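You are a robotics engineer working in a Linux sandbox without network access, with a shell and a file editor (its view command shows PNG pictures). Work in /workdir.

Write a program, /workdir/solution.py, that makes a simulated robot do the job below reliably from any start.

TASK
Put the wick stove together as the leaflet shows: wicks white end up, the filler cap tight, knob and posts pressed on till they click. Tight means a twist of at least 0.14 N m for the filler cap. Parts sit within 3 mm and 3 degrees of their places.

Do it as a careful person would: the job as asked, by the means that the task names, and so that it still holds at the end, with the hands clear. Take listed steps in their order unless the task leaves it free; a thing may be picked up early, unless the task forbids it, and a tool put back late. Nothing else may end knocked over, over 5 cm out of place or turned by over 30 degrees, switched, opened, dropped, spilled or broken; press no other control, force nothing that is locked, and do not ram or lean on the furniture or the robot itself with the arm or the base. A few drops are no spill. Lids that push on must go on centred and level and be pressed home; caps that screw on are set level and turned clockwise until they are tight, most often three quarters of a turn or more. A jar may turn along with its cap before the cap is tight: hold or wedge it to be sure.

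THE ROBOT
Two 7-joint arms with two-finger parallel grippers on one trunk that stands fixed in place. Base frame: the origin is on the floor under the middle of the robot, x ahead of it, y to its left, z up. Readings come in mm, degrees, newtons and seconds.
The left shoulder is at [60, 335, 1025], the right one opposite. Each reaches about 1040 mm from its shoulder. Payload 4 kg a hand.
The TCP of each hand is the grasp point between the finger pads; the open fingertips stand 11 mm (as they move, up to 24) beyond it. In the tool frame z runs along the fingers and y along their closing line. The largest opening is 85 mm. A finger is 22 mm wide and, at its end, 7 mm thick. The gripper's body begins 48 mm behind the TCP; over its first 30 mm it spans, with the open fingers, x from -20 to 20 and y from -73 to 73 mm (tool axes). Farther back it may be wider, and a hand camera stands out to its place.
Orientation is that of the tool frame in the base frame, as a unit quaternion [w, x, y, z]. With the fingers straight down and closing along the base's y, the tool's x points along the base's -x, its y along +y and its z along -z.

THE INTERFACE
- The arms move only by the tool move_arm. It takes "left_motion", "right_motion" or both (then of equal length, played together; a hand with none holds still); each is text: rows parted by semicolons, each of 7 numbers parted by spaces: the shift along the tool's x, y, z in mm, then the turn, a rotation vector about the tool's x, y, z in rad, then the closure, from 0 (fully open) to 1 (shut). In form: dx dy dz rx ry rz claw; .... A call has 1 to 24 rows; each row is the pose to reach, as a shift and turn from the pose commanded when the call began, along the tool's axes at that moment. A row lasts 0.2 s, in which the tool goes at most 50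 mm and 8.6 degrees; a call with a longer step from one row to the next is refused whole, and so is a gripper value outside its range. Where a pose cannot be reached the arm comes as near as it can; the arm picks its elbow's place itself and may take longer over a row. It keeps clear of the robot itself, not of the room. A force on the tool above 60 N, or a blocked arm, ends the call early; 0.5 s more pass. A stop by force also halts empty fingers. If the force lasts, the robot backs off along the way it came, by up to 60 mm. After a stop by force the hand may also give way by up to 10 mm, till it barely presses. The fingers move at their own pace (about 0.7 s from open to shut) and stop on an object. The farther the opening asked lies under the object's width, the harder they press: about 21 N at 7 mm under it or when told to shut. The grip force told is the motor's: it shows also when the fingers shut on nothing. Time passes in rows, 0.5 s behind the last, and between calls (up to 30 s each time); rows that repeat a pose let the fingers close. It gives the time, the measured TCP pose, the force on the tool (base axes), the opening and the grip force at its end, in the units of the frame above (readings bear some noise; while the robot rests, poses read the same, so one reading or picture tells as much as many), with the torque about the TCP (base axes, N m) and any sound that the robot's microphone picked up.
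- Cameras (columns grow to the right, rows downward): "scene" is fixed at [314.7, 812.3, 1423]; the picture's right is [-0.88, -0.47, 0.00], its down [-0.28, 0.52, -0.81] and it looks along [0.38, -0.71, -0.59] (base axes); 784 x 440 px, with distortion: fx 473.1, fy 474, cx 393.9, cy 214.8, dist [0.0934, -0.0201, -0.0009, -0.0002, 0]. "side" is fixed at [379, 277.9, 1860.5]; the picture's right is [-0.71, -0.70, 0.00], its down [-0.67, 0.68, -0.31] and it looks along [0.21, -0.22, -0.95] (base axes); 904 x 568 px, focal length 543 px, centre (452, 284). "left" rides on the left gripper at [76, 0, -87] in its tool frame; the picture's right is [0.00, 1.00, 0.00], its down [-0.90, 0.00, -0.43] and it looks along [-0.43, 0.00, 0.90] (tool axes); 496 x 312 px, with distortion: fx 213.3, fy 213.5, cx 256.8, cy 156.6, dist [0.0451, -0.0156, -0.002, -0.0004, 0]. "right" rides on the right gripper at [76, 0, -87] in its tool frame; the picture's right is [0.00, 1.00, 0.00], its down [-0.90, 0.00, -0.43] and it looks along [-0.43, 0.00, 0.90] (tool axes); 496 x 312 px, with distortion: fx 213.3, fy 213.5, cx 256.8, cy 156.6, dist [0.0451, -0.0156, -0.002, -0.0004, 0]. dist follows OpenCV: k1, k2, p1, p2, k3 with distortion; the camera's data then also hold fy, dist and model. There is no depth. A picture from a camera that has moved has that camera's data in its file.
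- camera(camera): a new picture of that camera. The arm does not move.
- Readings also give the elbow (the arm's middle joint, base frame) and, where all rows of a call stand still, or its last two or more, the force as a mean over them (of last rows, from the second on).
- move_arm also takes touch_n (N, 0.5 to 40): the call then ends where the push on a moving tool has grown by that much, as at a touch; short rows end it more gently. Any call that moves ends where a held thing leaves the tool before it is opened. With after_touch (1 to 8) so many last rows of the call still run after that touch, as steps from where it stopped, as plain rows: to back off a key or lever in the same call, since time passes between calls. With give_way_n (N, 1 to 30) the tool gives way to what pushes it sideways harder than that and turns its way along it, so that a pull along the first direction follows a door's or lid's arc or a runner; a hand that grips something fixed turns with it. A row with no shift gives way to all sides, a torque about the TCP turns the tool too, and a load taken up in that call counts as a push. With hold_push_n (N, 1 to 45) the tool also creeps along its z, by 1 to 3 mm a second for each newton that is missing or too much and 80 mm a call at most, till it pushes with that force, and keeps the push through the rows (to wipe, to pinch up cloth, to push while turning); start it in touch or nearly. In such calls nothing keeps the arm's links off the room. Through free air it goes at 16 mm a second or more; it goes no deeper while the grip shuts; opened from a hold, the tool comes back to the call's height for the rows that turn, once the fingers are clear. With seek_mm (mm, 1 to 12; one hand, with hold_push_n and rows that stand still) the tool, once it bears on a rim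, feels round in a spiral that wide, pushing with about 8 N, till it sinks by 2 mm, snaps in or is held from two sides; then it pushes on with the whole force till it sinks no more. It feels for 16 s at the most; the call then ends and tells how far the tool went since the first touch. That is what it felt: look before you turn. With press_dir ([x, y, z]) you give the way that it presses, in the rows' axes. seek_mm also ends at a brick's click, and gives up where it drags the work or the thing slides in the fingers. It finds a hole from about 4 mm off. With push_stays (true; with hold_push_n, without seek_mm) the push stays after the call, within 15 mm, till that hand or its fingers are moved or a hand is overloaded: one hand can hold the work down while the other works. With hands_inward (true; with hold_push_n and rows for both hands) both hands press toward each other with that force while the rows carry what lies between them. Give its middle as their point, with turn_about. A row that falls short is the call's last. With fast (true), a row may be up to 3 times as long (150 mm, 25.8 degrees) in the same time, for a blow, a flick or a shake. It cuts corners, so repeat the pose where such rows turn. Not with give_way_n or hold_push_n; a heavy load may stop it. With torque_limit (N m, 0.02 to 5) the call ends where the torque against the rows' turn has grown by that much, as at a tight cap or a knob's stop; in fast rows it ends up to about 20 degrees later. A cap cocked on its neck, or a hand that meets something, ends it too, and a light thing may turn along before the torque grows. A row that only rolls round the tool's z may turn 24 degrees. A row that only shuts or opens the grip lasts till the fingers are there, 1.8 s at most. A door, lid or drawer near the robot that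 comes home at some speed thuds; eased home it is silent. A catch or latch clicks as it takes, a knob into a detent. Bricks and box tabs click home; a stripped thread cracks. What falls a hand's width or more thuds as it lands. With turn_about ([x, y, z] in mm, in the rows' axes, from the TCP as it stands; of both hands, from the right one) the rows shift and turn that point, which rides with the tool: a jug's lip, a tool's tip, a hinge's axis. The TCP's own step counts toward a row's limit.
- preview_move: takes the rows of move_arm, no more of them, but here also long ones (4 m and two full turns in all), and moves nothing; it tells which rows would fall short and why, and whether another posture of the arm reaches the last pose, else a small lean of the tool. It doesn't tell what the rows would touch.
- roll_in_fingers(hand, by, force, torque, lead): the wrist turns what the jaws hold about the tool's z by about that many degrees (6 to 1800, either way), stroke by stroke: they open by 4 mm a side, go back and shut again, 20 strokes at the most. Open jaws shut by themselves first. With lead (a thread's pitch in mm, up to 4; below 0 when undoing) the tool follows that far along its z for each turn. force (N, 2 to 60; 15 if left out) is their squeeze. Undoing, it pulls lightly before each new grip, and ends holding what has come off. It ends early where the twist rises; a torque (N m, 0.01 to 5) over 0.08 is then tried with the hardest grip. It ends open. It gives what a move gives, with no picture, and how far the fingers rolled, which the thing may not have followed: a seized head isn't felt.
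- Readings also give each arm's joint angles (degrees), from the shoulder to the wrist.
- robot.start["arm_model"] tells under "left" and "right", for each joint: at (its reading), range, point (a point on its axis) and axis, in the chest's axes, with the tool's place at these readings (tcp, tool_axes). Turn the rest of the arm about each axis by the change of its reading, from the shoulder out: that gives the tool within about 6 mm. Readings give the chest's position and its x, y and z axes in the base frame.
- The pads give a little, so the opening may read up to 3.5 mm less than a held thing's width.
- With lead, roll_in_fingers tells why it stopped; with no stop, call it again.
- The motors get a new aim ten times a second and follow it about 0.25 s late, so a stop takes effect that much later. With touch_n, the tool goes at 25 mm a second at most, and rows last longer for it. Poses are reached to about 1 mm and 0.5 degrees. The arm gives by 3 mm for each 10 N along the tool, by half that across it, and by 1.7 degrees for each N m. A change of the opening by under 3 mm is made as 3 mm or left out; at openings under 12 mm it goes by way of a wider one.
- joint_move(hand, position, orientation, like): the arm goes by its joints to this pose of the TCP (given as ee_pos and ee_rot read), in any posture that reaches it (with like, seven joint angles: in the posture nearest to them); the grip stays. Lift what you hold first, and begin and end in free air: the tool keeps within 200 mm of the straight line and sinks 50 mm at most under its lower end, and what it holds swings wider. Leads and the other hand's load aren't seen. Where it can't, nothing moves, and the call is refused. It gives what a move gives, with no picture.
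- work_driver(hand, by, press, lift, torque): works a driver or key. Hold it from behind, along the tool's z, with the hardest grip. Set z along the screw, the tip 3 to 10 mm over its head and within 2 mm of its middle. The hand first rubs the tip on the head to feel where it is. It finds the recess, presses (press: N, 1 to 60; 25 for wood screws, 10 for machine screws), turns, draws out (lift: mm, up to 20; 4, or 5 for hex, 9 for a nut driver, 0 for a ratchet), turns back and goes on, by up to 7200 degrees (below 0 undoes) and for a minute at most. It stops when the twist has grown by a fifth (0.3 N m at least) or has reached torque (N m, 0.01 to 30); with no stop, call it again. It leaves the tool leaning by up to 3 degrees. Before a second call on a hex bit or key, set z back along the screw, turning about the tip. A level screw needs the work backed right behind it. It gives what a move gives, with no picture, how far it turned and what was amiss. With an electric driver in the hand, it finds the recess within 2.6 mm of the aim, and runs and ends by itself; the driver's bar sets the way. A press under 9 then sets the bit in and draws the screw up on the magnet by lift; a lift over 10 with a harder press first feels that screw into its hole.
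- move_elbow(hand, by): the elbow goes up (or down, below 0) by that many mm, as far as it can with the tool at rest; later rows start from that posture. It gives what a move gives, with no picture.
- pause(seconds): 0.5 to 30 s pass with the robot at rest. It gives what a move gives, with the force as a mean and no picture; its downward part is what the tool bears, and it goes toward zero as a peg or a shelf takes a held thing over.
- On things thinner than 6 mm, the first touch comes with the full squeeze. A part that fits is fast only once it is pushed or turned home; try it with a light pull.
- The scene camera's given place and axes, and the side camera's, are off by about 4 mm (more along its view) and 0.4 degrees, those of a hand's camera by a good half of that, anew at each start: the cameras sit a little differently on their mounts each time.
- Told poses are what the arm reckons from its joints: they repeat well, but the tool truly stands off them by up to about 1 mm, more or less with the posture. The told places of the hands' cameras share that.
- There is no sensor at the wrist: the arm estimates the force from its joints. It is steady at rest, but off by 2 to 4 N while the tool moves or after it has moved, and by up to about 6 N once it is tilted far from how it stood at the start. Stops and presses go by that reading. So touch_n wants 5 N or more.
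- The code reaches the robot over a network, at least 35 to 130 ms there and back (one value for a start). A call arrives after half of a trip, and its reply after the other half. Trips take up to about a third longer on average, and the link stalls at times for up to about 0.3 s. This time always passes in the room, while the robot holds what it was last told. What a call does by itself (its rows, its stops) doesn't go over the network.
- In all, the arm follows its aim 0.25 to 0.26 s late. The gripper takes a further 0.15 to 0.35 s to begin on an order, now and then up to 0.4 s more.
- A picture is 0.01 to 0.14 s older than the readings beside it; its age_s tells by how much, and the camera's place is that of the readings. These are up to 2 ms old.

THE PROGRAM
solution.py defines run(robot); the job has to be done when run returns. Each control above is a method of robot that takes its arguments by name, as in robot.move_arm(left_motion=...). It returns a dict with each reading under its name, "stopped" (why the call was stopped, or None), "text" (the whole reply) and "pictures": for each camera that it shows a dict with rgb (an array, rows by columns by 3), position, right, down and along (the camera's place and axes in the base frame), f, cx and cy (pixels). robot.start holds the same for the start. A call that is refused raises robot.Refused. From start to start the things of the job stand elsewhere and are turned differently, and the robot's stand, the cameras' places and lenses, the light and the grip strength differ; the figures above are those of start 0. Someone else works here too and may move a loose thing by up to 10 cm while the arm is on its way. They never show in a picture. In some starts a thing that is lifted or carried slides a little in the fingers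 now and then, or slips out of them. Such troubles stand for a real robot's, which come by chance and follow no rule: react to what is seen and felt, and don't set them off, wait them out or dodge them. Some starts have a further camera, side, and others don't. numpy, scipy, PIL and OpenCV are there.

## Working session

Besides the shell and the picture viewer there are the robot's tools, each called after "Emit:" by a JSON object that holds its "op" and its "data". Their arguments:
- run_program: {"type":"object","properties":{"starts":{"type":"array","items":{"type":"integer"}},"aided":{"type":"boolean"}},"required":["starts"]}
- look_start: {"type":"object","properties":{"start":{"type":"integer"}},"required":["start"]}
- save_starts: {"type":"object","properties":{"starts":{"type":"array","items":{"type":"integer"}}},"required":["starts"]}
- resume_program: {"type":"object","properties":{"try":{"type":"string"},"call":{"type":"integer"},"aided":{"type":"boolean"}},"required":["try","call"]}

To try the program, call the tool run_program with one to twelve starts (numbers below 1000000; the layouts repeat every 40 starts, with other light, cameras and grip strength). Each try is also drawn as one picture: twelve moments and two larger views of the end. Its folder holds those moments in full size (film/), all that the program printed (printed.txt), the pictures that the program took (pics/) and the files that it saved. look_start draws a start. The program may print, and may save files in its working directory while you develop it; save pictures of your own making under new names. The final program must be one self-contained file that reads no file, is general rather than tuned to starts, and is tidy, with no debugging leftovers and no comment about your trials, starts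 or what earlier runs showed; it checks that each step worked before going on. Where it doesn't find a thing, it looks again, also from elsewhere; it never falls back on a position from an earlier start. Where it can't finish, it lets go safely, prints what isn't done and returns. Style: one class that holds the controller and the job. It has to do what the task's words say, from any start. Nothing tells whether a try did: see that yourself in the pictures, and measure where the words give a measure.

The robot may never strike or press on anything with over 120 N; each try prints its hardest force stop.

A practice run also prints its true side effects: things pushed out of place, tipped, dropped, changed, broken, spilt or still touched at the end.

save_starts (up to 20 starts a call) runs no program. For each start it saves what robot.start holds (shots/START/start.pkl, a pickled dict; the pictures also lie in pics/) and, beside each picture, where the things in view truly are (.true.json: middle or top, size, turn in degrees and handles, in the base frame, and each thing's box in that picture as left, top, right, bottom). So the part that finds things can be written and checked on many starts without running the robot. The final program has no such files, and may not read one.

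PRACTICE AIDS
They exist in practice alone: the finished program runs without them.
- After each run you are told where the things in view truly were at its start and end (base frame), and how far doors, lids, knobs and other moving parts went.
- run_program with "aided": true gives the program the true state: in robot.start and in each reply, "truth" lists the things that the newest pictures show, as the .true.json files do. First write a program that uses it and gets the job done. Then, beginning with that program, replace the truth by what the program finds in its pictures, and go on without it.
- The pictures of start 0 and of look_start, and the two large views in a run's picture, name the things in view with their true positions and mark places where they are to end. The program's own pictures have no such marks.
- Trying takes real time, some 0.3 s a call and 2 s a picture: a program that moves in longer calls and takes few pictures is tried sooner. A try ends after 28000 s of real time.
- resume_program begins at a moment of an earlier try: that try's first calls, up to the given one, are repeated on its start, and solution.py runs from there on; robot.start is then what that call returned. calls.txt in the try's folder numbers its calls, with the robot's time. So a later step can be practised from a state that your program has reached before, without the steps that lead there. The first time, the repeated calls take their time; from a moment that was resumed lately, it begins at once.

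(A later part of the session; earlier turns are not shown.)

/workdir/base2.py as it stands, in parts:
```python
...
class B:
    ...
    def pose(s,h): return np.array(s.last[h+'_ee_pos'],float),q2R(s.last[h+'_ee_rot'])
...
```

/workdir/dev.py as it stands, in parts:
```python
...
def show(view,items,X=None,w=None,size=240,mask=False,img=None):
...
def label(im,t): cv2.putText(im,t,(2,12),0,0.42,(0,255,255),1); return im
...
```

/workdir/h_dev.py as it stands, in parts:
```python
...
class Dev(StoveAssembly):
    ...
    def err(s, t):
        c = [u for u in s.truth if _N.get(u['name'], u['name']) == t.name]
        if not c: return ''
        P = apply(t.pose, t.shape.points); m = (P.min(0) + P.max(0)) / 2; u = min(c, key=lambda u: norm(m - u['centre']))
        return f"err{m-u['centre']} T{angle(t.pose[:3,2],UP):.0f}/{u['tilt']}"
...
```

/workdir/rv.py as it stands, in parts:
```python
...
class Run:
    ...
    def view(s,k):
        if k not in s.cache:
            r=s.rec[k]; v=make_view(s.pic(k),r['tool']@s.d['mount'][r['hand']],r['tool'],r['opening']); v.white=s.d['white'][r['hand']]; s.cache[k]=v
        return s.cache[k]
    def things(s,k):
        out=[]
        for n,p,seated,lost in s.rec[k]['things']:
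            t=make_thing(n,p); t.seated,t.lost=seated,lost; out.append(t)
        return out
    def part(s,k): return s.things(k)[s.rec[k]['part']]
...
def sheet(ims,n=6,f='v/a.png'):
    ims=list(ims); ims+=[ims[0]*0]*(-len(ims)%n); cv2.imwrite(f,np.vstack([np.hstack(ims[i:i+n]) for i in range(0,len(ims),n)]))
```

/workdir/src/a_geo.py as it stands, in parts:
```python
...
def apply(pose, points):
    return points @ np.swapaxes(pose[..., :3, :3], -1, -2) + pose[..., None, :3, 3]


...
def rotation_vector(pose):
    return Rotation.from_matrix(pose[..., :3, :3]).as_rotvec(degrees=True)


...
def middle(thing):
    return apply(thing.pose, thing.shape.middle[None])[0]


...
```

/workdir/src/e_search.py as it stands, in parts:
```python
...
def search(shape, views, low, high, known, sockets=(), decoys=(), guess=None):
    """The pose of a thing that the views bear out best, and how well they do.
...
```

View /workdir/v/a.png

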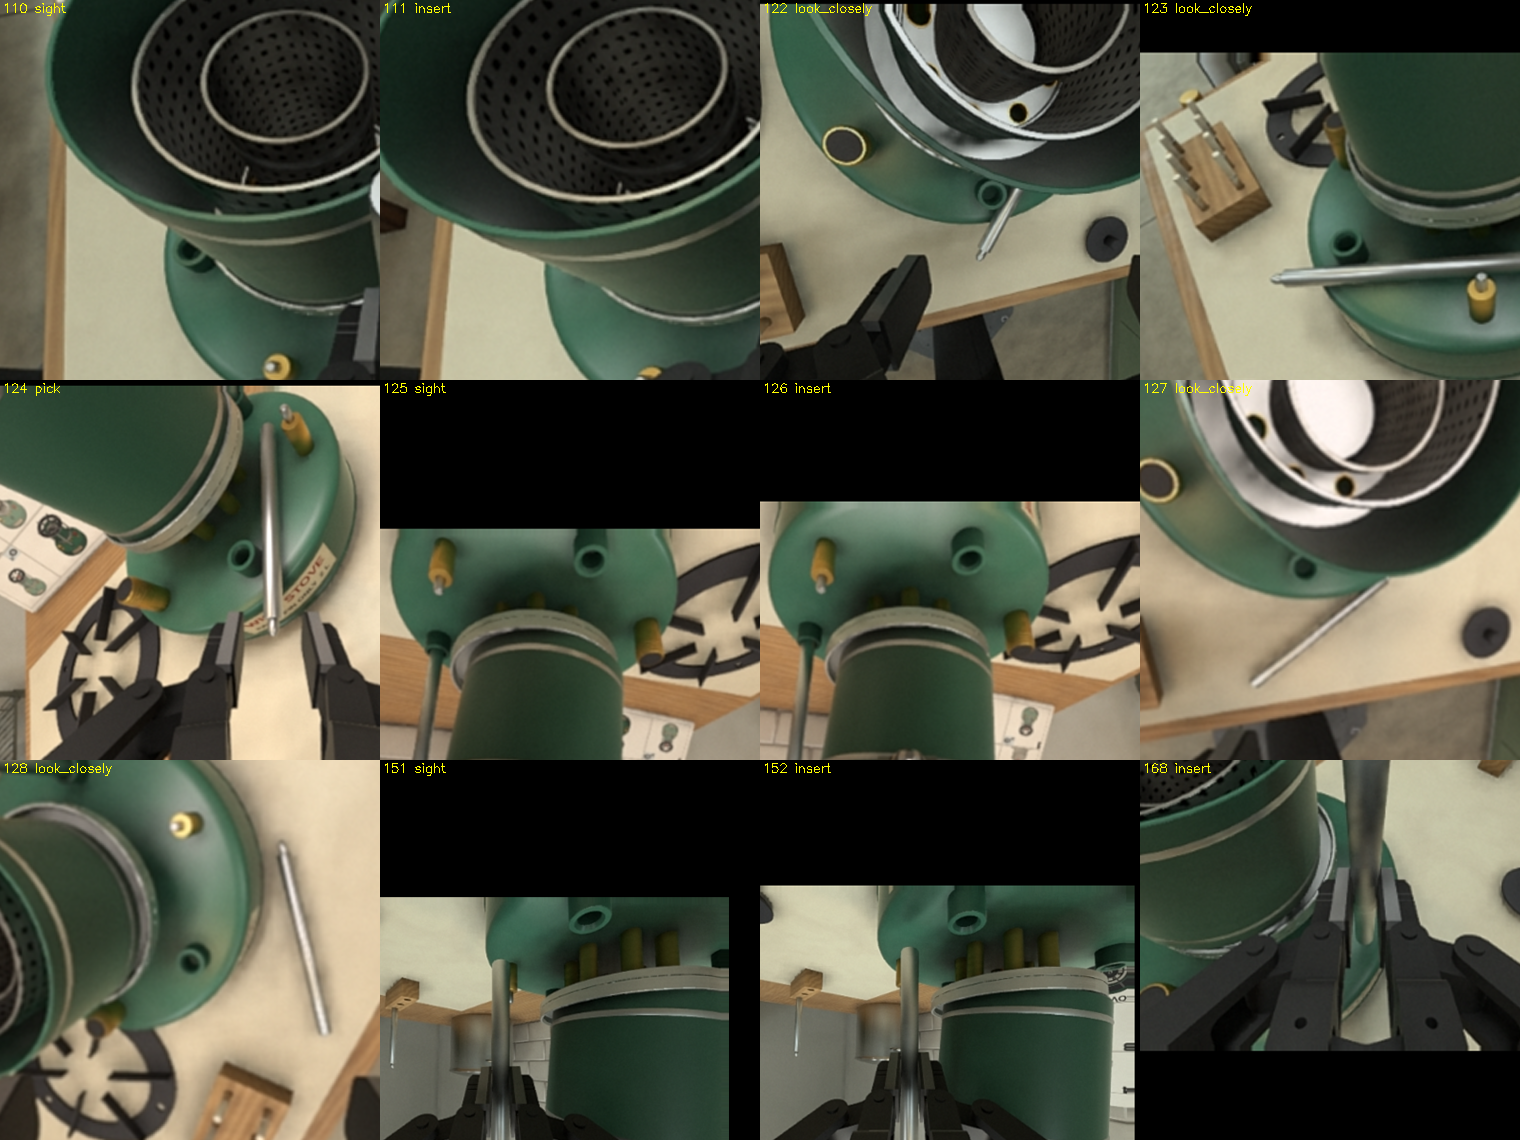

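```bash
cd /workdir; sed -n '/^355 /,/^404 /p' runs/030_start110/moves.txt | cut -c1-190; python - <<'E'
from rv import *
R=Run('030_start110')
for k in (110,111,112,113,114,121,122,123,125,151):
    T=R.things(k); print(k,R.rec[k]['why'][-1],T[0].pose[:3,3],rotation_vector(T[0].pose)[2].round(1),[(u['name'],np.round(u['centre']).tolist(),u.get('turn'),u.get('tilt')) for u in R.rec[k]['truth'] if any(w in u['name'] for w in('shield','stove','outer')) and 'wick' not in u['name'][-5:]])
E
```

```text
355 t871.4 move_ r n18  p[703.4, -117.6, 1063.0] F[0.0, 1.6, -0.4] w11.9 f40.9 J[-16, 47, -38, 58, -16, 64, 72] 
356 t877.6 move_ r n8 {'touch_n': 10} p[703.8, -117.4, 926.5] F[0.3, 2.7, 0.4] w11.9 f41.3 J[-18, 55, -39, 70, -16, 48, 82] 
357 t879.0 move_ r n4  p[678.2, -122.3, 927.2] F[-0.3, 2.8, -2.1] w11.9 f40.2 J[-21, 52, -40, 77, -16, 44, 83] 
#    sight hold[-2.4 -0.1 -1.9]r[ 0.  -1.1  0.1] err[ 0.3  0.5 -0.3] T2/2
359 t880.7 move_ r n4  p[703.8, -116.4, 926.4] F[0.2, 1.3, -0.8] w11.9 f40.9 J[-19, 55, -40, 71, -16, 46, 83] 
360 t881.9 move_ r n3 {'touch_n': 7} p[703.7, -116.5, 921.8] F[-0.9, 0.7, -0.2] w11.9 f40.7 J[-20, 56, -41, 72, -16, 46, 84] 
#   register [ 0.6 -1.   0.2]r[-0.1  0.  -0.1] err[1.  0.8 0. ] T0/0
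362 t883.0 move_ r n2 {'touch_n': 7} p[704.4, -117.0, 919.1] F[0.4, 1.6, -1.6] w11.9 f40.9 J[-19, 56, -40, 71, -16, 46, 83] 
363 t887.3 move_ r n22 {'touch_n': 7} p[704.1, -117.1, 900.5] F[0.2, 1.4, 2.0] w11.9 f40.2 J[-19, 58, -40, 72, -16, 44, 84] ['stopped in row 19 (right hand): TOUCH']
#    tap True z62.7 F[0.2, 1.4, 2.0]
364 t892.5 move_ r n23 {'touch_n': 26} p[705.0, -116.4, 897.2] F[-4.9, -0.7, 24.9] w11.9 f41.1 J[-20, 59, -42, 72, -16, 43, 86] ['heard: snap']
#    ! ['heard: snap']
#  press True F[-4.9, -0.7, 24.9]
365 t893.5 move_ r n2  p[704.6, -116.3, 897.4] F[1.0, 1.5, 4.7] w11.9 f40.9 J[-20, 58, -41, 72, -16, 44, 85] 
366 t895.3 move_ r n2  p[704.6, -116.3, 897.5] F[0.7, 0.8, 0.8] w20.3 f0.0 J[-20, 58, -41, 72, -16, 44, 85] 
367 t897.0 move_ r n6  p[696.2, -148.5, 925.6] F[1.3, 1.1, 0.5] w20.3 f0.0 J[-23, 56, -41, 72, -16, 48, 85] 
#  confirm ev0.23 misfit0.10 err[-0.2  0.8 -0.4] T0/0
#  plan_fitting post right c1.8 w12/28 pitch30 at[  4.4   2.5 157.8] drop0
369 t900.9 move_ r n3  p[695.4, -147.6, 982.5] F[0.9, 1.8, 0.4] w20.3 f0.0 J[-23, 51, -42, 69, -16, 54, 81] 
370 t903.9 move_ r n12  p[607.0, -343.2, 946.7] F[-1.1, 0.9, -0.6] w28.4 f0.0 J[10, 44, -8, 69, 34, 82, 59] 
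371 t904.9 move_ r n2 {'touch_n': 10} p[607.0, -342.2, 939.9] F[-0.1, 2.3, 0.8] w28.4 f0.1 J[10, 44, -8, 69, 34, 81, 59] 
373 t906.0 move_ r n2  p[606.5, -347.2, 930.6] F[-2.3, 1.8, 0.6] w28.4 f0.1 J[10, 44, -8, 70, 34, 80, 59] 
374 t908.6 move_ r n10 {'touch_n': 7} p[604.9, -365.2, 900.9] F[-1.6, 2.3, -1.3] w28.4 f0.0 J[8, 46, -7, 74, 35, 75, 58] 
375 t910.2 move_ r n2  p[604.9, -365.1, 900.8] F[-1.8, 1.9, -0.7] w11.9 f40.5 J[8, 46, -7, 74, 35, 75, 58] 
#  pick ev0.3 moved[-0.6 -0.2 -0.2] w11.9 f40.5 err[-104.9 -272.   -62.2] T0/0
376 t913.1 move_ r n4  p[604.5, -365.0, 948.6] F[0.4, 0.8, -1.5] w11.9 f40.6 J[8, 43, -8, 70, 34, 81, 61] 
377 t917.8 move_ r n20  p[609.1, -39.0, 1116.0] F[0.7, 0.7, 0.1] w26.4 f0.0 J[25, 38, 6, 42, -15, 91, -77] ['heard: thud']
#    ! ['heard: thud']
# DROP post [-29.1 -30.7 302.1]
# TROUBLE bring>insert>travel it slipped out of the fingers {'ev': 0.3, 's': 0.72}
#   find_in_holes False {'ev': 0.3, 's': 0.72}
378 t921.6 move_ r n16  p[378.8, -479.9, 1079.8] F[0.5, 0.7, 1.1] w85.3 f0.0 J[-14, 6, 13, 94, -1, 80, 27] 
379 t922.7 joint r n1  p[379.9, -480.5, 1079.9] F[1.6, 2.1, -0.7] w85.3 f0.1 J[-21, 6, 5, 94, 0, 80, 26] 
380 t925.1 move_ l n8  p[586.5, 381.1, 1054.4] F[-2.2, 1.4, -0.3] w85.3 f0.1 J[-6, 23, 0, 76, -1, 71, 7] 
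382 t926.5 move_ l n4  p[651.6, 321.5, 1033.9] F[-0.1, 2.1, 0.3] w85.3 f0.0 J[1, 20, 0, 92, 2, 38, -2] 
384 t928.8 move_ l n8  p[649.9, 100.9, 1033.6] F[0.4, 0.2, 0.7] w85.3 f0.0 J[31, 27, 6, 81, 15, 46, -34] 
386 t930.2 move_ l n4  p[587.1, 92.6, 1054.8] F[0.1, 0.6, 1.2] w85.3 f0.1 J[27, 31, 1, 64, 4, 76, -27] 
388 t933.9 move_ l n14  p[379.3, 479.3, 1081.3] F[1.7, -0.5, -0.6] w85.3 f0.1 J[-12, 6, 14, 94, -1, 81, 27] 
389 t935.1 joint l n1  p[380.3, 479.5, 1080.2] F[-1.0, 0.3, -0.3] w85.3 f0.1 J[-21, 6, 5, 94, 0, 80, 26] 
390 t937.3 move_ r n8  p[587.2, -417.7, 1054.9] F[-1.5, -0.6, 1.9] w85.3 f0.1 J[-10, 24, 1, 75, -3, 71, 12] 
392 t938.8 move_ r n4  p[650.9, -359.4, 1033.6] F[1.4, 1.2, 0.7] w85.3 f0.3 J[-4, 20, 0, 92, -3, 38, 6] 
394 t941.1 move_ r n8  p[651.6, -137.6, 1033.6] F[0.2, 0.5, 1.0] w85.3 f0.1 J[28, 25, 6, 84, 12, 44, -30] 
396 t942.5 move_ r n4  p[586.8, -129.1, 1054.1] F[-1.1, 0.7, -0.1] w85.3 f0.1 J[24, 28, 2, 68, 3, 74, -23] 
398 t974.5 move_ r n6  p[557.8, -7.3, 958.0] F[0.1, 0.5, 0.1] w85.3 f0.0 J[47, 48, 8, 54, 16, 85, -45] 
399 t976.4 move_ r n3 {'touch_n': 10} p[559.0, -8.0, 929.7] F[-2.0, 0.9, 0.6] w85.3 f0.1 J[47, 49, 8, 57, 16, 81, -46] 
401 t981.0 move_ r n13  p[548.8, -153.3, 884.0] F[0.4, 1.0, -0.4] w85.3 f0.2 J[-47, 62, -66, 112, 11, 15, 52] 
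#  locate post [-75.7 -33.6  68.6] T90 {'ev': 0.3, 's': 0.57} err[-120.1   43.6  -75.5] T90/0 cpu60
#  plan_fitting post left c5.4 w12/28 pitch45 at[ 10.5  -6.1 150.2] drop0
403 t998.5 move_ r n13  p[380.4, -480.9, 1079.5] F[0.7, 0.9, -0.1] w85.3 f0.1 J[-69, 11, -53, 92, 9, 81, 16] 
404 t1001.8 joint r n1  p[380.1, -479.9, 1080.1] F[0.3, 1.8, 0.9] w85.3 f0.2 J[-23, 6, 3, 94, 0, 80, 26] 
110 sight [663.54 -19.32 742.89] 0.2 [('outer chimney', [664.0, -20.0, 894.0], None, 0), ('heat shield', [664.0, -21.0, 901.0], None, 0)]
111 insert [663.54 -19.32 742.89] 0.2 [('outer chimney', [664.0, -20.0, 894.0], None, 0), ('heat shield', [664.0, -21.0, 901.0], None, 0)]
112 confirm [663.54 -19.32 742.89] 0.2 [('outer chimney', [664.0, -20.0, 894.0], None, 0), ('heat shield', [664.0, -21.0, 901.0], None, 0)]
113 pick [663.54 -19.32 742.89] 0.2 [('outer chimney', [664.0, -20.0, 894.0], None, 0), ('heat shield', [664.0, -21.0, 901.0], None, 0)]
114 survey [663.54 -19.32 742.89] 0.2 [('outer chimney', [664.0, -20.0, 894.0], None, 0), ('heat shield', [664.0, -21.0, 901.0], None, 0)]
121 survey [663.54 -19.32 742.89] 0.2 [('outer chimney', [664.0, -20.0, 894.0], None, 0), ('heat shield', [664.0, -21.0, 901.0], None, 0)]
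122 look_closely [663.54 -19.32 742.89] 0.2 [('outer chimney', [664.0, -20.0, 894.0], None, 0), ('heat shield', [664.0, -21.0, 901.0], None, 0)]
123 look_closely [663.54 -19.32 742.89] 0.2 [('outer chimney', [664.0, -20.0, 894.0], None, 0), ('heat shield', [664.0, -21.0, 901.0], None, 0)]
125 sight [663.54 -19.32 742.89] 0.2 [('outer chimney', [678.0, 12.0, 897.0], None, 4), ('heat shield', [672.0, 14.0, 907.0], None, 5)]
151 sight [663.82 -16.41 742.91] -2.4 [('outer chimney', [678.0, 12.0, 897.0], None, 4), ('heat shield', [675.0, 12.0, 907.0], None, 5)]
```

```bash
cd /workdir; python - <<'E'
from rv import *
R=Run('030_start110')
for k in (123,124,125):
    T=R.things(k); print(k,R.rec[k]['why'][-1],R.rec[k]['tool'][:3,3],[(u['name'],np.round(u['centre']).tolist(),u.get('turn_deg'),u.get('tilt')) for u in R.rec[k]['truth'] if 'wick' not in u['name'][-5:]])
print(R.rec[124]['truth'][0])
p=R.part(124); print(p.pose, apply(p.pose,np.array([[0,0,0],[0,0,164]]))-T[0].pose[:3,3])
ims=[label(show(R.view(k),[(t.shape,t.pose) for t in R.things(k) if t.name in('stove','post','heat shield')]),str(k)) for k in (123,124,125,126)]
sheet([cv2.resize(i,None,fx=1.5,fy=1.5) for i in ims],2)
E
```

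```text
123 look_closely [ 548.8 -153.3  884. ] [('inner chimney', [664.0, -19.0, 891.0], None, 0), ('outer chimney', [664.0, -20.0, 894.0], None, 0), ('heat shield', [664.0, -21.0, 901.0], None, 0), ('flame spreader', [486.0, -170.0, 755.0], None, 0), ('pan support', [677.0, 232.0, 752.0], None, 0), ('filler cap', [516.0, 426.0, 738.0], None, 0), ('wick knob', [561.0, -363.0, 8.0], None, 0), ('support post', [709.0, -98.0, 887.0], None, 0)]
124 pick [493.9 -13.  849.5] [('inner chimney', [664.0, -19.0, 891.0], None, 0), ('outer chimney', [664.0, -20.0, 894.0], None, 0), ('heat shield', [664.0, -21.0, 901.0], None, 0), ('flame spreader', [486.0, -170.0, 755.0], None, 0), ('pan support', [677.0, 232.0, 752.0], None, 0), ('filler cap', [516.0, 426.0, 738.0], None, 0), ('wick knob', [561.0, -363.0, 8.0], None, 0), ('support post', [709.0, -98.0, 887.0], None, 0)]
125 sight [569.2  -2.2 982.1] [('inner chimney', [673.0, 11.0, 891.0], None, 0), ('outer chimney', [678.0, 12.0, 897.0], None, 4), ('heat shield', [672.0, 14.0, 907.0], None, 5), ('flame spreader', [486.0, -170.0, 755.0], None, 0), ('pan support', [677.0, 232.0, 752.0], None, 0), ('filler cap', [516.0, 426.0, 738.0], None, 0), ('wick knob', [561.0, -363.0, 8.0], None, 0), ('support post', [705.0, -74.0, 887.0], None, 0)]
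{'name': 'stove wick', 'centre': [484.0, 270.0, 774.0], 'size': [8.0, 8.0, 64.0], 'yaw': -90.0, 'tilt': 0, 'foot_top_z': [742.0, 806.0]}
[[   0.41    0.41   -0.81  654.53]
 [   0.58    0.57    0.58 -100.58]
 [   0.7    -0.71   -0.    811.51]
 [   0.      0.      0.      1.  ]] [[  -9.01  -81.26   68.62]
 [-142.46   14.06   68.62]]
```

View /workdir/v/a.png

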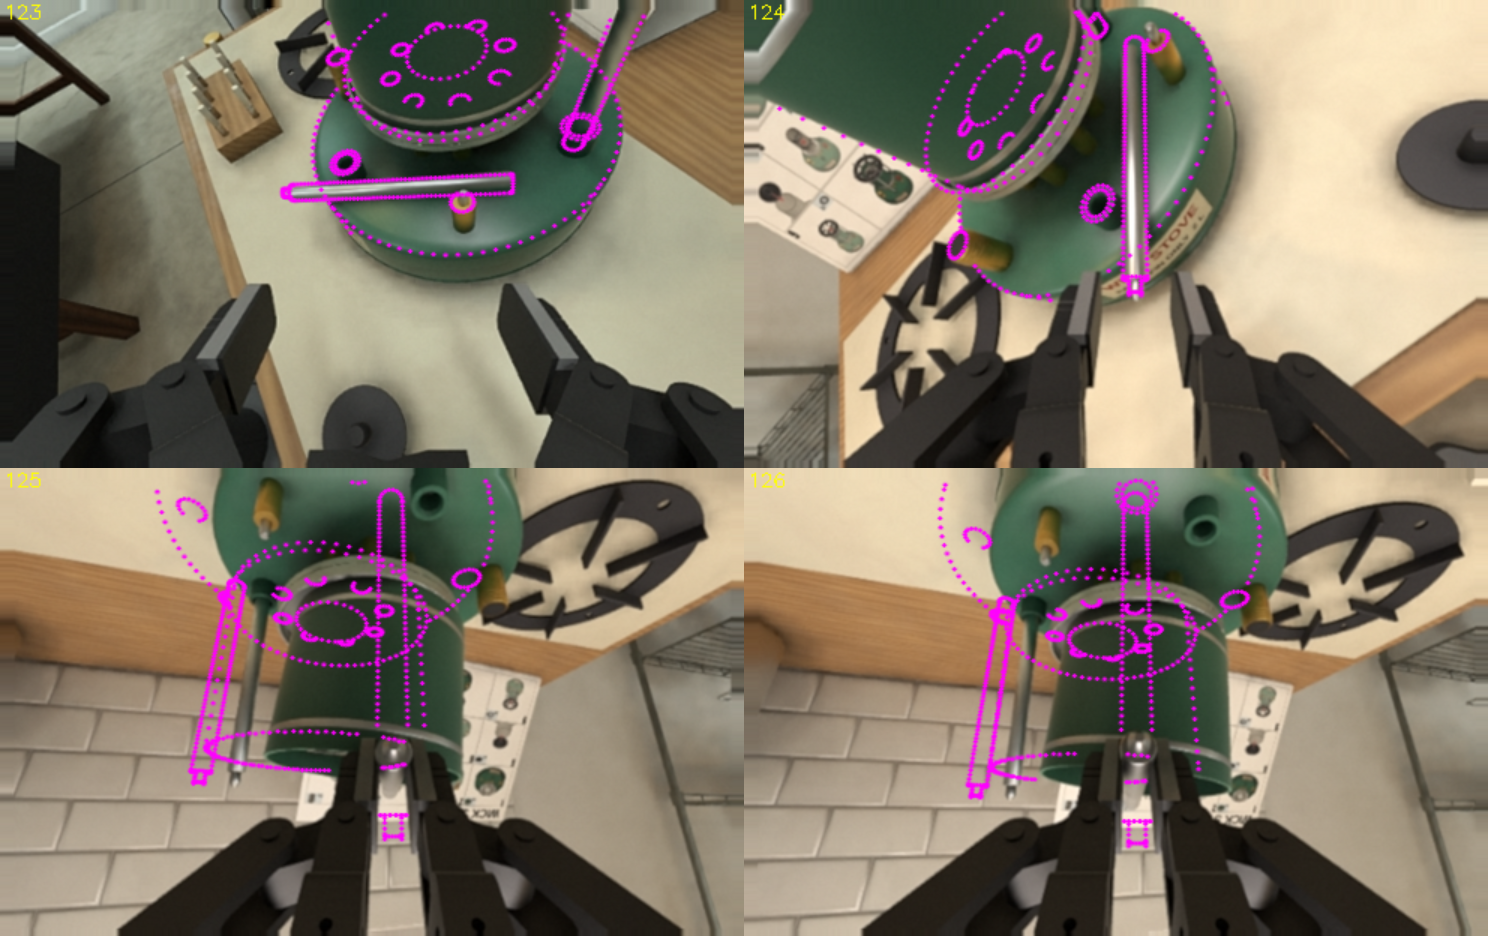

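```bash
cd /workdir; for s in 103 98 128 90 85; do echo "=== $s"; awk '/knob|DROP|TROUBLE|GAVE|locate post|plan_aside|press|END/' runs/030_start$s/log.txt | cut -c1-150 | head -48; done
```

```text
=== 103
44/14  locate knob [-238.6 -375.5    2. ] T32 {'ev': 0, 's': 0.67} err[0.3 0.5 0.1] T32/32 cpu7
44/14  plan_fitting knob right c1.7 w26/42 pitch30 at[ 8.8  5.1 26.5] drop0
53/15 DROP knob [-190.3 -302.4  153.6]
53/15 TROUBLE bring>insert>travel it slipped out of the fingers {'ev': 0.53, 's': 0.67}
91/27  locate knob [-194.6 -338.4   12.6] T90 {'ev': 0.53, 's': 0.81} err[-0.2  0.3  0.2] T90/86 cpu49
91/27  plan_fitting knob left c2.4 w26/42 pitch60 at[17.5  0.  19.1] drop0
108/30  press True F[-6.4, 3.7, 24.1]
216/57 locate post rack [ -59.8 -350.2   82. ] T0 {'ev': 0.25, 's': 0.39} 
245/66 DROP post [-22.2  95.7 202. ]
245/66 TROUBLE bring>insert>travel it slipped out of the fingers {'ev': 0.26, 's': 0.39}
269/76  locate post [-99.6 193.2   5.7] T90 {'ev': 0.26, 's': 0.83} err[ 0.  -1.9  0.3] T90/90 cpu49
269/76   plan_aside left c13.2 o28 pitch75 at[22.4  0.  14. ] to[-160. -382.    6.] drop0 cpu157
309/87  locate post [-157.4 -300.5    5.7] T90 {'ev': 0.34, 's': 0.9} err[-0.5 -0.5  0.4] T90/90 cpu45
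328/90  press True F[-4.0, -1.2, 18.6]
341/92 DROP post [-52.2  69.1 307.5]
341/92 TROUBLE bring>insert>travel it slipped out of the fingers {'ev': 0.28, 's': 0.9}
363/102  locate post [-50.7  -3.1 162. ] T9 {'ev': 0.28, 's': 0.22} err[38.8 -3.5 17.4] T9/0 cpu44
367/103 TROUBLE bring>pick it is no longer in its place {'ev': 0.03, 's': 0.22}
392/113  locate post [ 53.2   7.5 146.3] T4 {'ev': 0.03, 's': 0.21} err[143.2   7.9   1.8] T4/0 cpu50
396/114 TROUBLE bring>pick it is no longer in its place {'ev': 0.06, 's': 0.21}
409/116 DROP post [ 45.5  76.9 171.3]
409/116 TROUBLE bring>insert it slipped out of the fingers {'ev': 0.32, 's': 0.21}
441/128  locate post [98.2 -9.  68.8] T90 {'ev': 0.07, 's': 0.81} err[186.9  -8.5 -75.6] T90/0 cpu46
463/131  press True F[-4.6, -1.8, 17.3]
492/142  locate post [ -69.4 -375.4   38.8] T90 {'ev': 0.44, 's': 0.17} err[  20.8 -375.4 -105.6] T90/0 cpu60
496/143 TROUBLE bring>pick it is no longer in its place {'ev': 0.08, 's': 0.17}
529/155  locate post [ -70.1 -373.2   32.9] T90 {'ev': 0.07, 's': 0.19} err[  19.9 -373.1 -111.5] T90/0 cpu59
534/156 TROUBLE bring>pick it is no longer in its place {'ev': 0.05, 's': 0.19}
567/168  locate post [ -69.7 -374.4   38.9] T90 {'ev': 0.08, 's': 0.19} err[  20.4 -374.4 -105.5] T90/0 cpu54
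578/169 TROUBLE bring>pick the fingers missed it {'ev': 0.09, 's': 0.19}
611/181  locate post [ -69.  -362.5   39. ] T90 {'ev': 0.08, 's': 0.22} err[  21.  -362.5 -105.3] T90/0 cpu51
622/182 TROUBLE bring>pick the fingers missed it {'ev': 0.18, 's': 0.22}
655/194  locate post [ -69.8 -377.3   32.3] T90 {'ev': 0.09, 's': 0.18} err[  20.2 -377.2 -112. ] T90/0 cpu54
659/195 TROUBLE bring>pick it is no longer in its place {'ev': 0.07, 's': 0.18}
659/195 GAVE UP post
662/195 END t1742.9 real2668 cpu883 mem358
=== 98
43/14  locate knob [-221.6 -218.5    8.5] T0 {'ev': 0, 's': 0.73} err[-0.8 -0.3  1.7] T0/0 cpu7
43/14  plan_fitting knob right c1.4 w26/42 pitch15 at[-3.7  3.7 28.5] drop0
52/15 DROP knob [ -98.7 -121.8  150.2]
52/15 TROUBLE bring>insert>travel it slipped out of the fingers {'ev': 0.45, 's': 0.73}
88/27  locate knob [-171.  -180.2    8.5] T0 {'ev': 0.45, 's': 0.85} err[-0.2 -0.1  1.7] T0/0 cpu49
88/27  plan_fitting knob right c1.3 w26/42 pitch15 at[ 4.5 -2.6 28.5] drop0
105/30  press True F[-3.4, -0.2, 2.7]
195/57 locate post rack [ -60.3 -349.4   82. ] T0 {'ev': 0.26, 's': 0.36} 
224/66 DROP post [ 54.7  57.4 170.8]
224/66 TROUBLE bring>insert it slipped out of the fingers {'ev': 0.18, 's': 0.36}
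255/78 TROUBLE bring>locate it isn't where it seemed to be {'ev': 0.05, 's': 0.17}
286/88  locate post [224.1  24.9  -6.3] T90 {'ev': 0.05, 's': 0.55} err[4.3 8.9 0.9] T90/90 cpu52
290/88 TROUBLE bring>pick>travel the hand met something on its way {'ev': 0.05, 's': 0.55}
301/89 DROP post [ 45.8  78.3 309.9]
301/89 TROUBLE bring>insert>travel it slipped out of the fingers {'ev': 0.16, 's': 0.55}
329/101  locate post [  3.6  38.6 181.1] T29 {'ev': 0.04, 's': 0.29} err[-215.3   21.6  187.7] T29/90 cpu45
347/104  press True F[-1.1, -1.5, 0.2]
362/106 DROP post [-119.9    0.   171.2]
362/106 TROUBLE bring>insert it slipped out of the fingers {'ev': 0.24, 's': 0.29}
391/118 TROUBLE bring>locate it isn't where it seemed to be {'ev': 0.07, 's': 0.06}
420/128  locate post [223.8  15.6  -4.9] T91 {'ev': 0.07, 's': 0.99} err[ 3.1 -0.2  2.3] T91/90 cpu52
420/128   plan_aside right c9.7 o28 pitch90 at[22.4  6.  84. ] to[   0. -642.   -6.] drop0 cpu96
429/129 TROUBLE bring>lay_aside>pick the fingers met something on their way {'ev': 0.44, 's': 0.99}
457/139  locate post [224.2  24.3  -6.1] T90 {'ev': 0.44, 's': 0.77} err[4.3 8.3 1.1] T90/90 cpu46
465/140 TROUBLE bring>pick the fingers met something on their way {'ev': 0.27, 's': 0.77}
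489/150  locate post [220.8  30.8  14. ] T92 {'ev': 0.27, 's': 0.45} err[ 0.9 14.8 21.4] T92/90 cpu51
502/151 TROUBLE bring>pick the fingers missed it {'ev': 0.2, 's': 0.45}
502/151 GAVE UP post
505/151 END t1294.6 real2205 cpu619 mem377
=== 128
42/14  locate knob [-172.1  118.3    8.5] T0 {'ev': 0, 's': 0.82} err[ 0.  -0.6  1.9] T0/0 cpu8
42/14  plan_fitting knob right c1.3 w26/42 pitch0 at[ 0.   0.  29.2] drop0
61/17  press True F[-1.2, 0.2, 0.9]
170/44 locate post rack [ -60.4 -350.7   82. ] T0 {'ev': 0.28, 's': 0.31} 
192/53 TROUBLE bring>pick it is no longer in its place {'ev': 0.03, 's': 0.31}
198/55  locate post [ -59.3 -309.7   81.5] T0 {'ev': 0.42, 's': 0.31} err[0.9 0.5 0.9] T0/0
205/56 DROP post [-81.7 114.3 205.1]
205/56 TROUBLE bring>insert>travel it slipped out of the fingers {'ev': 0.17, 's': 0.31}
231/66  locate post [-151.   167.    30.3] T72 {'ev': 0.17, 's': 0.76} err[-0.2 -1.5 -1.7] T72/71 cpu53
238/67 TROUBLE bring>pick the fingers missed it {'ev': 0.38, 's': 0.76}
249/68 DROP post [-98.6 -69.1 277.4]
249/68 TROUBLE bring>insert>travel it slipped out of the fingers {'ev': 0.15, 's': 0.76}
276/78  locate post [-157.7  166.1   25. ] T76 {'ev': 0.15, 's': 0.79} err[-1.2  0.8 -5.7] T76/72 cpu48
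341/83  press False F[1.2, -2.9, 22.9]
341/83 TROUBLE bring it doesn't click {'ev': 0.13, 's': 0.79}
342/83 TROUBLE empty_hands>travel the arm didn't get there {'ev': 0.13, 's': 0.79}
346/83 GAVE UP post
348/83 END t763.8 real1131 cpu242 mem378
=== 90
43/14  locate knob [  -6.4 -204.     8.6] T0 {'ev': 0, 's': 0.79} err[-0.6  0.   1.1] T0/0 cpu8
43/14  plan_fitting knob right c1.0 w26/42 pitch0 at[ 0.  -0.  25.7] drop0
52/15 DROP knob [ -23.  -155.   155.4]
52/15 TROUBLE bring>insert>travel it slipped out of the fingers {'ev': 0.56, 's': 0.79}
88/27  locate knob [ -13.4 -186.5    8.5] T0 {'ev': 0.56, 's': 0.86} err[-0.5  0.5  1. ] T0/0 cpu50
88/27  plan_fitting knob right c1.0 w26/42 pitch0 at[-0.  -0.  29.2] drop0
105/30  press True F[-5.5, -1.4, 23.3]
123/34 TROUBLE bring>insert>travel it slipped out of the fingers {'ev': 0.34, 's': 0.44}
234/68 locate post rack [ -60.2 -349.6   82. ] T0 {'ev': 0.27, 's': 0.4} 
256/77 TROUBLE bring>pick it is no longer in its place {'ev': 0.12, 's': 0.4}
262/79  locate post [ -60.5 -309.8   81.8] T0 {'ev': 0.34, 's': 0.4} err[-0.7  0.2  0.3] T0/0
278/82  press True F[-7.9, -5.0, 24.5]
291/84 DROP post [-88.8 -31.3 172.8]
291/84 TROUBLE bring>insert>travel it slipped out of the fingers {'ev': 0.27, 's': 0.4}
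321/96 TROUBLE bring>locate it isn't where it seemed to be {'ev': 0.07, 's': 0.08}
349/106 TROUBLE bring>locate it isn't where it seemed to be {'ev': 0.07, 's': 0.15}
362/108 DROP post [-89.5  -0.3 171.1]
362/108 TROUBLE bring>insert it slipped out of the fingers {'ev': 0.27, 's': 0.15}
391/120 TROUBLE bring>locate it isn't where it seemed to be {'ev': 0.05, 's': 0.08}
391/120 GAVE UP post
393/120 END t946.2 real1568 cpu351 mem353
=== 85
44/14  locate knob [-186.9 -440.6    1. ] T90 {'ev': 0, 's': 0.49} err[-0.4 -0.1  0.6] T90/86 cpu7
44/14  plan_fitting knob right c2.8 w26/42 pitch45 at[16.8  0.  18. ] drop0
53/15 DROP knob [-196.9 -371.6  154.2]
53/15 TROUBLE bring>insert>travel it slipped out of the fingers {'ev': 0.16, 's': 0.49}
89/27  locate knob [-182.  -414.3    8.5] T0 {'ev': 0.16, 's': 0.81} err[-0.4  0.2  1.1] T0/0 cpu48
89/27  plan_fitting knob right c1.4 w26/42 pitch0 at[-0.   0.  29.2] drop0
106/30  press True F[-4.4, -2.5, 20.1]
205/57 locate post rack [ -59.7 -349.7   82. ] T0 {'ev': 0.22, 's': 0.32} 
234/66 DROP post [  9.7 -37.3 309.3]
234/66 TROUBLE bring>insert>travel it slipped out of the fingers {'ev': 0.13, 's': 0.32}
256/76  locate post [ 79.4 -63.1  68.7] T90 {'ev': 0.13, 's': 0.74} err[-1.  -0.5  1.3] T90/90 cpu49
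256/76   plan_aside right c9.6 o28 pitch105 at[ 19.4  11.2 104. ] to[ -60. -478.   -6.] drop0 cpu63
295/87  locate post [ -63.5 -559.9   -6. ] T90 {'ev': 0.37, 's': 1.03} err[-1.9  1.6  0.6] T90/90 cpu43
318/90  press True F[-2.7, -1.1, 19.1]
331/92 DROP post [-93.4 -92.9 170.8]
331/92 TROUBLE bring>insert>travel it slipped out of the fingers {'ev': 0.16, 's': 1.03}
353/102 TROUBLE bring>locate it isn't where it seemed to be {'ev': 0.16, 's': 0.13}
379/112  locate post [ -68.  -376.9   39.1] T90 {'ev': 0.16, 's': 0.22} err[-113.4 -298.4 -105.3] T90/0 cpu53
382/113 TROUBLE bring>pick it is no longer in its place {'ev': 0.06, 's': 0.22}
393/114 DROP post [  -7.5 -158.1  293.8]
393/114 TROUBLE bring>insert>travel it slipped out of the fingers {'ev': 0.32, 's': 0.22}
416/124  locate post [ -28.1 -244.2   82.2] T0 {'ev': 0.32, 's': 0.69} err[ -73.5 -165.7  -62.2] T0/0 cpu40
422/125 TROUBLE bring>pick it is no longer in its place {'ev': 0.1, 's': 0.69}
422/125 GAVE UP post
425/125 END t1085.0 real1933 cpu483 mem336
```

```bash
cd /workdir; cat > a1.py <<'E'
from rv import *
ims=[]
for tag,ks in [('030_start103',(101,102,103,113,128,195)),('030_start98',(88,101,128,129,140,151)),('030_start128',(66,67,78,79,80,83))]:
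    R=Run(tag)
    for k in ks:
        t=R.part(k); S=R.things(k)[0].pose[:3,3]
        X=middle(t) if k!=195 else S+[0,0,150]
        ims.append(label(show(R.view(k if k!=195 else 186),[],X,330,300),f"{tag[-3:]} {k} {R.rec[k]['why'][-1]}"))
sheet(ims,6)
E
python a1.py; sed -n '/^276\/78/,$p' runs/030_start128/log.txt | cut -c1-150 | head -30
```

```text
276/78  locate post [-157.7  166.1   25. ] T76 {'ev': 0.15, 's': 0.79} err[-1.2  0.8 -5.7] T76/72 cpu48
276/78  plan_fitting post right c7.0 w12/28 pitch60 at[ 14.4  -3.9 157.6] drop0 cpu7
285/79  pick ev0.13 moved[-0.4 -0.3 -2. ] w11.6 f39.0 err[-1.2  0.3 -6.9] T76/72
290/80    sight hold[-1.2 -0.1 -2.2]r[ 0.  -0.9  0. ] err[-3.6 -1.   6.9] T1/9
293/81   register [-0.2  0.6  0.4]r[-0.1  0.  -0.1] err[-0.5  0.   8.1] T0/8
295/81    tap True z84.7 F[1.0, 1.1, 4.3]
298/81    tap True z77.2 F[3.4, 0.2, 4.1]
301/81    tap True z77.4 F[1.8, 1.0, 2.0]
304/81    tap True z77.3 F[2.6, 1.4, 3.3]
307/81    tap True z77.4 F[0.9, 0.4, 2.6]
310/81    tap True z76.6 F[2.5, 1.7, 2.9]
313/81    tap True z77.5 F[2.4, -0.5, 3.3]
317/82    sight hold[-1.3 -0.6 -1.9]r[ 0.1 -0.7  0.2] err[ 0.4  0.9 -0.2] T1/8
320/83   register [-0.7  0.5  0.3]r[-0.1 -0.  -0.1] err[-0.2  0.4  0.6] T0/9
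322/83    tap True z76.9 F[2.5, 0.2, 4.6]
325/83    tap True z76.9 F[2.8, 1.3, 2.9]
328/83    tap True z77.2 F[1.7, 0.9, 4.1]
331/83    tap True z76.8 F[2.1, 0.2, 3.0]
334/83    tap True z76.9 F[3.3, -0.2, 4.0]
337/83    tap True z76.6 F[2.0, 1.9, 3.3]
340/83    tap True z60.7 F[4.4, 1.1, 2.8]
341/83  press False F[1.2, -2.9, 22.9]
341/83 TROUBLE bring it doesn't click {'ev': 0.13, 's': 0.79}
342/83 TROUBLE empty_hands>travel the arm didn't get there {'ev': 0.13, 's': 0.79}
346/83 GAVE UP post
348/83 END t763.8 real1131 cpu242 mem378
```

View /workdir/v/a.png

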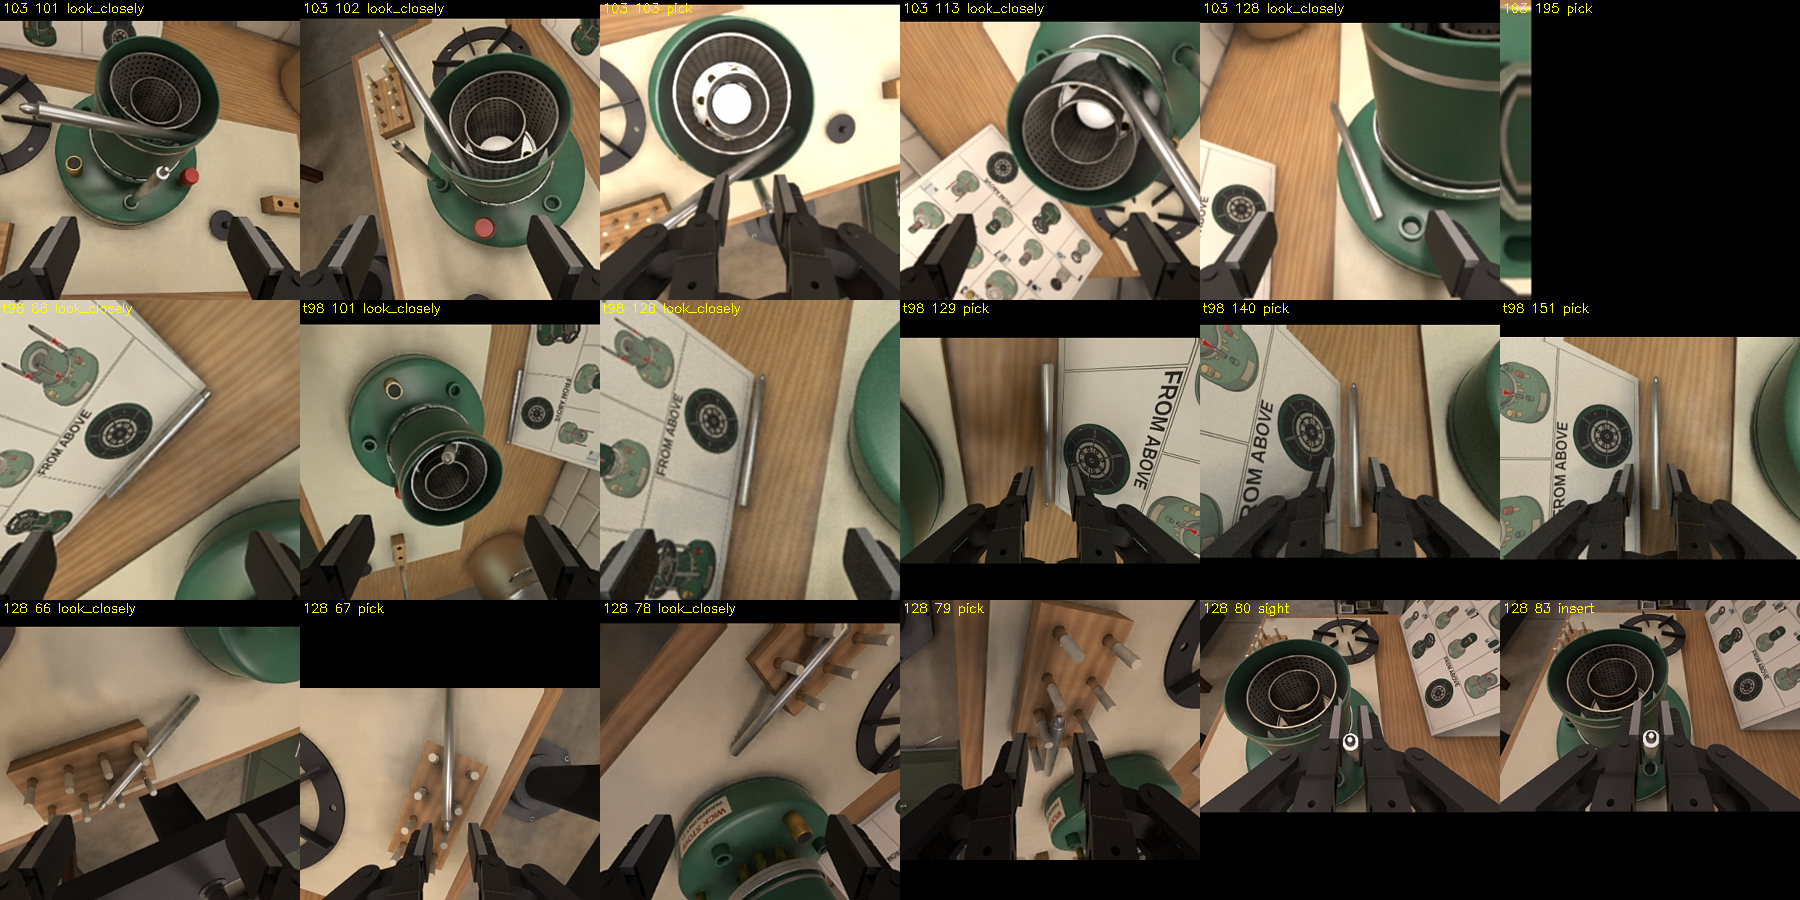

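```bash
cd /workdir; grep -l "DROP post" runs/*/log.txt | wc -l; python - <<'E'
import glob,re
for f in sorted(glob.glob('runs/*/log.txt')):
    L=open(f).read().split('\n')
    for i,l in enumerate(L):
        if 'DROP post' in l:
            nxt=[m for m in L[i+2:] if ('locate post' in m or 'TROUBLE' in m or 'GAVE' in m or 'DROP' in m)][:1]
            m=nxt[0] if nxt else ''
            m=re.sub(r"\{'ev': [\d.]+, 's': ([\d.]+)\}",r's\1',m); m=re.sub(r' err.*','',m)
            print(f[5:-8].replace('_start','/'),re.sub(r'\s+',' ',l.split('post')[1]),'->',re.sub(r'\s+',' ',' '.join(m.split()[1:]).replace('locate post','').replace("TROUBLE bring>locate it isn't where it seemed to be",'NOTFOUND')))
E
```

```text
16
029/121  [ -85.1 -142.1 158.6] ->  [-194.7 -170. 6. ] T90 s0.55
029/121  [ -77.5 -241. 147.1] ->  [ -52.7 -200.2 5.8] T90 s0.92
029/121  [ -64.5 -275.1 187. ] ->  [ -58. -282.9 36.1] T70 s0.75
029/123  [ -26.9 -186.6 206.7] ->  [-122. -259.5 5.9] T90 s0.73
029/123  [ -41.8 -279.1 167.3] ->  [ 23.9 -277.7 5.9] T90 s0.83
029/123  [ -38.1 -295.5 172.4] ->  [ -80.6 -353.3 39.9] T65 s0.49
029/125  [ -83.8 -142.7 159.8] ->  [ -36.7 -147. 44.1] T62 s0.48
029/125  [ -72.3 -222.4 146.5] ->  [ -56. -209.5 5.9] T90 s0.7
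029/125  [ -79.8 -162.3 156.5] ->  [ -92.9 -143.2 5.9] T90 s0.67
029/130  [ -17.9 -126.8 270. ] ->  [ 120.3 -313. 6. ] T90 s0.5
029/130  [ -59. -349.4 262. ] ->  [ 7.8 -340.8 22.8] T79 s0.44
029/130  [ -59.6 -390.7 190.2] ->  [ -59.5 -390.3 81.8] T0 s0.59
029/132  [ -48.1 -293.4 238.7] ->  [ -59.9 -201.1 6. ] T90 s0.88
029/132  [ -77. -189.1 179.7] ->  [ -81.4 -192.9 6. ] T90 s0.77
029/132  [ -58.7 -273.4 191.5] ->  [ -64.6 -251.4 26.5] T75 s0.79
029/136  [-99. -51.9 172.7] -> NOTFOUND s0.04
029/136  [ -62.2 -349.4 242.5] ->  [ -69.2 -363.5 38.9] T90 s0.24
029/136  [ -71.7 -228.5 151.8] ->  [ -71.7 -242.5 25.4] T105 s0.65
029/140  [ -19.9 -156.7 246. ] -> NOTFOUND s0.1
029/140  [ -82.4 -217.9 150.8] ->  [ -63.3 -270.6 40.9] T90 s0.45
029/140  [ -60.6 -388.5 262. ] ->  [ -61.1 -387.8 81.9] T1 s0.52
029/146  [ -78.3 -179.1 150.8] ->  [-142.7 -195.4 5.9] T90 s0.78
029/146  [ -87.1 -141.9 163.1] ->  [ 45.3 -79.2 145.5] T1 s0.34
029/146  [ -59.4 -389.7 221.8] ->  [ -77.8 -390.1 115.8] T13 s0.28
030/103  [-22.2 95.7 202. ] ->  [-99.6 193.2 5.7] T90 s0.83
030/103  [-52.2 69.1 307.5] ->  [-50.7 -3.1 162. ] T9 s0.22
030/103  [ 45.5 76.9 171.3] ->  [98.2 -9. 68.8] T90 s0.81
030/110  [ -21.4 -116.2 264.1] ->  [-110.5 -102. 6. ] T90 s0.72
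030/110  [-29.1 -30.7 302.1] ->  [-75.7 -33.6 68.6] T90 s0.57
030/110  [ -34.5 -276.7 190. ] ->  [ -98.4 -315. 32.3] T111 s0.63
030/117  [-89.4 -48.1 175.2] ->  [-147.8 -51. 6. ] T90 s0.69
030/117  [-55.6 101.8 201.9] ->  [-97.7 198.9 5.9] T90 s0.57
030/117  [-31.1 94.8 270.1] ->  [-111.7 144.5 46.3] T104 s0.53
030/128  [-81.7 114.3 205.1] ->  [-151. 167. 30.3] T72 s0.76
030/128  [-98.6 -69.1 277.4] ->  [-157.7 166.1 25. ] T76 s0.79
030/85  [ 9.7 -37.3 309.3] ->  [ 79.4 -63.1 68.7] T90 s0.74
030/85  [-93.4 -92.9 170.8] -> NOTFOUND s0.13
030/85  [ -7.5 -158.1 293.8] ->  [ -28.1 -244.2 82.2] T0 s0.69
030/90  [-88.8 -31.3 172.8] -> NOTFOUND s0.08
030/90  [-89.5 -0.3 171.1] -> NOTFOUND s0.08
030/93  [-21.6 96.3 209.6] ->  [-98.6 221.9 5.9] T90 s0.71
030/93  [ 45.8 77.2 200. ] ->  [ 27.9 79.6 143.1] T0 s0.42
030/93  [ 44.1 -77.9 170.3] ->  [ 44.6 -78.7 144. ] T0 s0.42
030/98  [ 54.7 57.4 170.8] -> NOTFOUND s0.17
030/98  [ 45.8 78.3 309.9] ->  [ 3.6 38.6 181.1] T29 s0.29
030/98  [-119.9 0. 171.2] -> NOTFOUND s0.06
```

```bash
cd /workdir; python - <<'E'
import glob,re,collections
n=0; C=collections.Counter(); 
for f in sorted(glob.glob('runs/*/log.txt')):
    t=open(f).read(); L=t.split('\n')
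    if 'DROP' in t: continue
    if int(f[5:8])<19: continue
    n+=1; cur=None
    for i,l in enumerate(L):
        m=re.search(r'plan_fitting (\w+( chimney| shield| support| spreader| cap)?)',l)
        if m: cur=m.group(1)
        if 'slipped' in l and 'TROUBLE' in l:
            C[cur]+=1
            if cur=='post':
                nxt=[m for m in L[i+1:] if ('locate post' in m or 'TROUBLE' in m)][:1]
                print(f,l[:60],'->',nxt and nxt[0][:90])
print(n,C)
E
```

```text
runs/022_start2/log.txt 555/126 TROUBLE bring>insert>travel it slipped out of the fi -> 579/136  locate post [125.1 -62.9   4.3] T91 {'ev': 0.16, 's': 0.75} err[ 0.2 -0.6 -0.4] T
runs/022_start8/log.txt 514/116 TROUBLE bring>insert>travel it slipped out of the fi -> 519/118  locate post [ -59.6 -349.6   82.2] T0 {'ev': 0.33, 's': 0.23} err[-105.1 -427.2  
runs/023_start68/log.txt 469/101 TROUBLE bring>insert>travel it slipped out of the fi -> 491/111 TROUBLE bring>locate it isn't where it seemed to be {'ev': 0.14, 's': 0.12}
runs/023_start68/log.txt 614/137 TROUBLE bring>insert>travel it slipped out of the fi -> []
runs/024_start74/log.txt 578/132 TROUBLE bring>insert>travel it slipped out of the fi -> 602/142  locate post [  15.4 -145.3   45.7] T60 {'ev': 0.21, 's': 0.59} err[ -30.5 -223.4 
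runs/027_start107/log.txt 672/164 TROUBLE bring>insert>travel it slipped out of the fi -> 696/174 TROUBLE bring>locate it isn't where it seemed to be {'ev': 0.23, 's': 0.03}
runs/027_start57/log.txt 531/129 TROUBLE bring>insert>travel it slipped out of the fi -> 558/139  locate post [  43.8 -153.     5.9] T90 {'ev': 0.12, 's': 0.7} err[ 0.9 -0.9 -0.1]
runs/027_start57/log.txt 803/196 TROUBLE bring>insert it slipped out of the fingers { -> 832/208  locate post [ 60.8  63.2 144.2] T9 {'ev': 0.14, 's': 0.33} err[9.8 8.5 3. ] T9/16
84 Counter({None: 15, 'post': 8, 'flame spreader': 5, 'knob': 4, 'wick': 3, 'heat shield': 2, 'inner chimney': 1, 'outer chimney': 1, 'pan support': 1})
```

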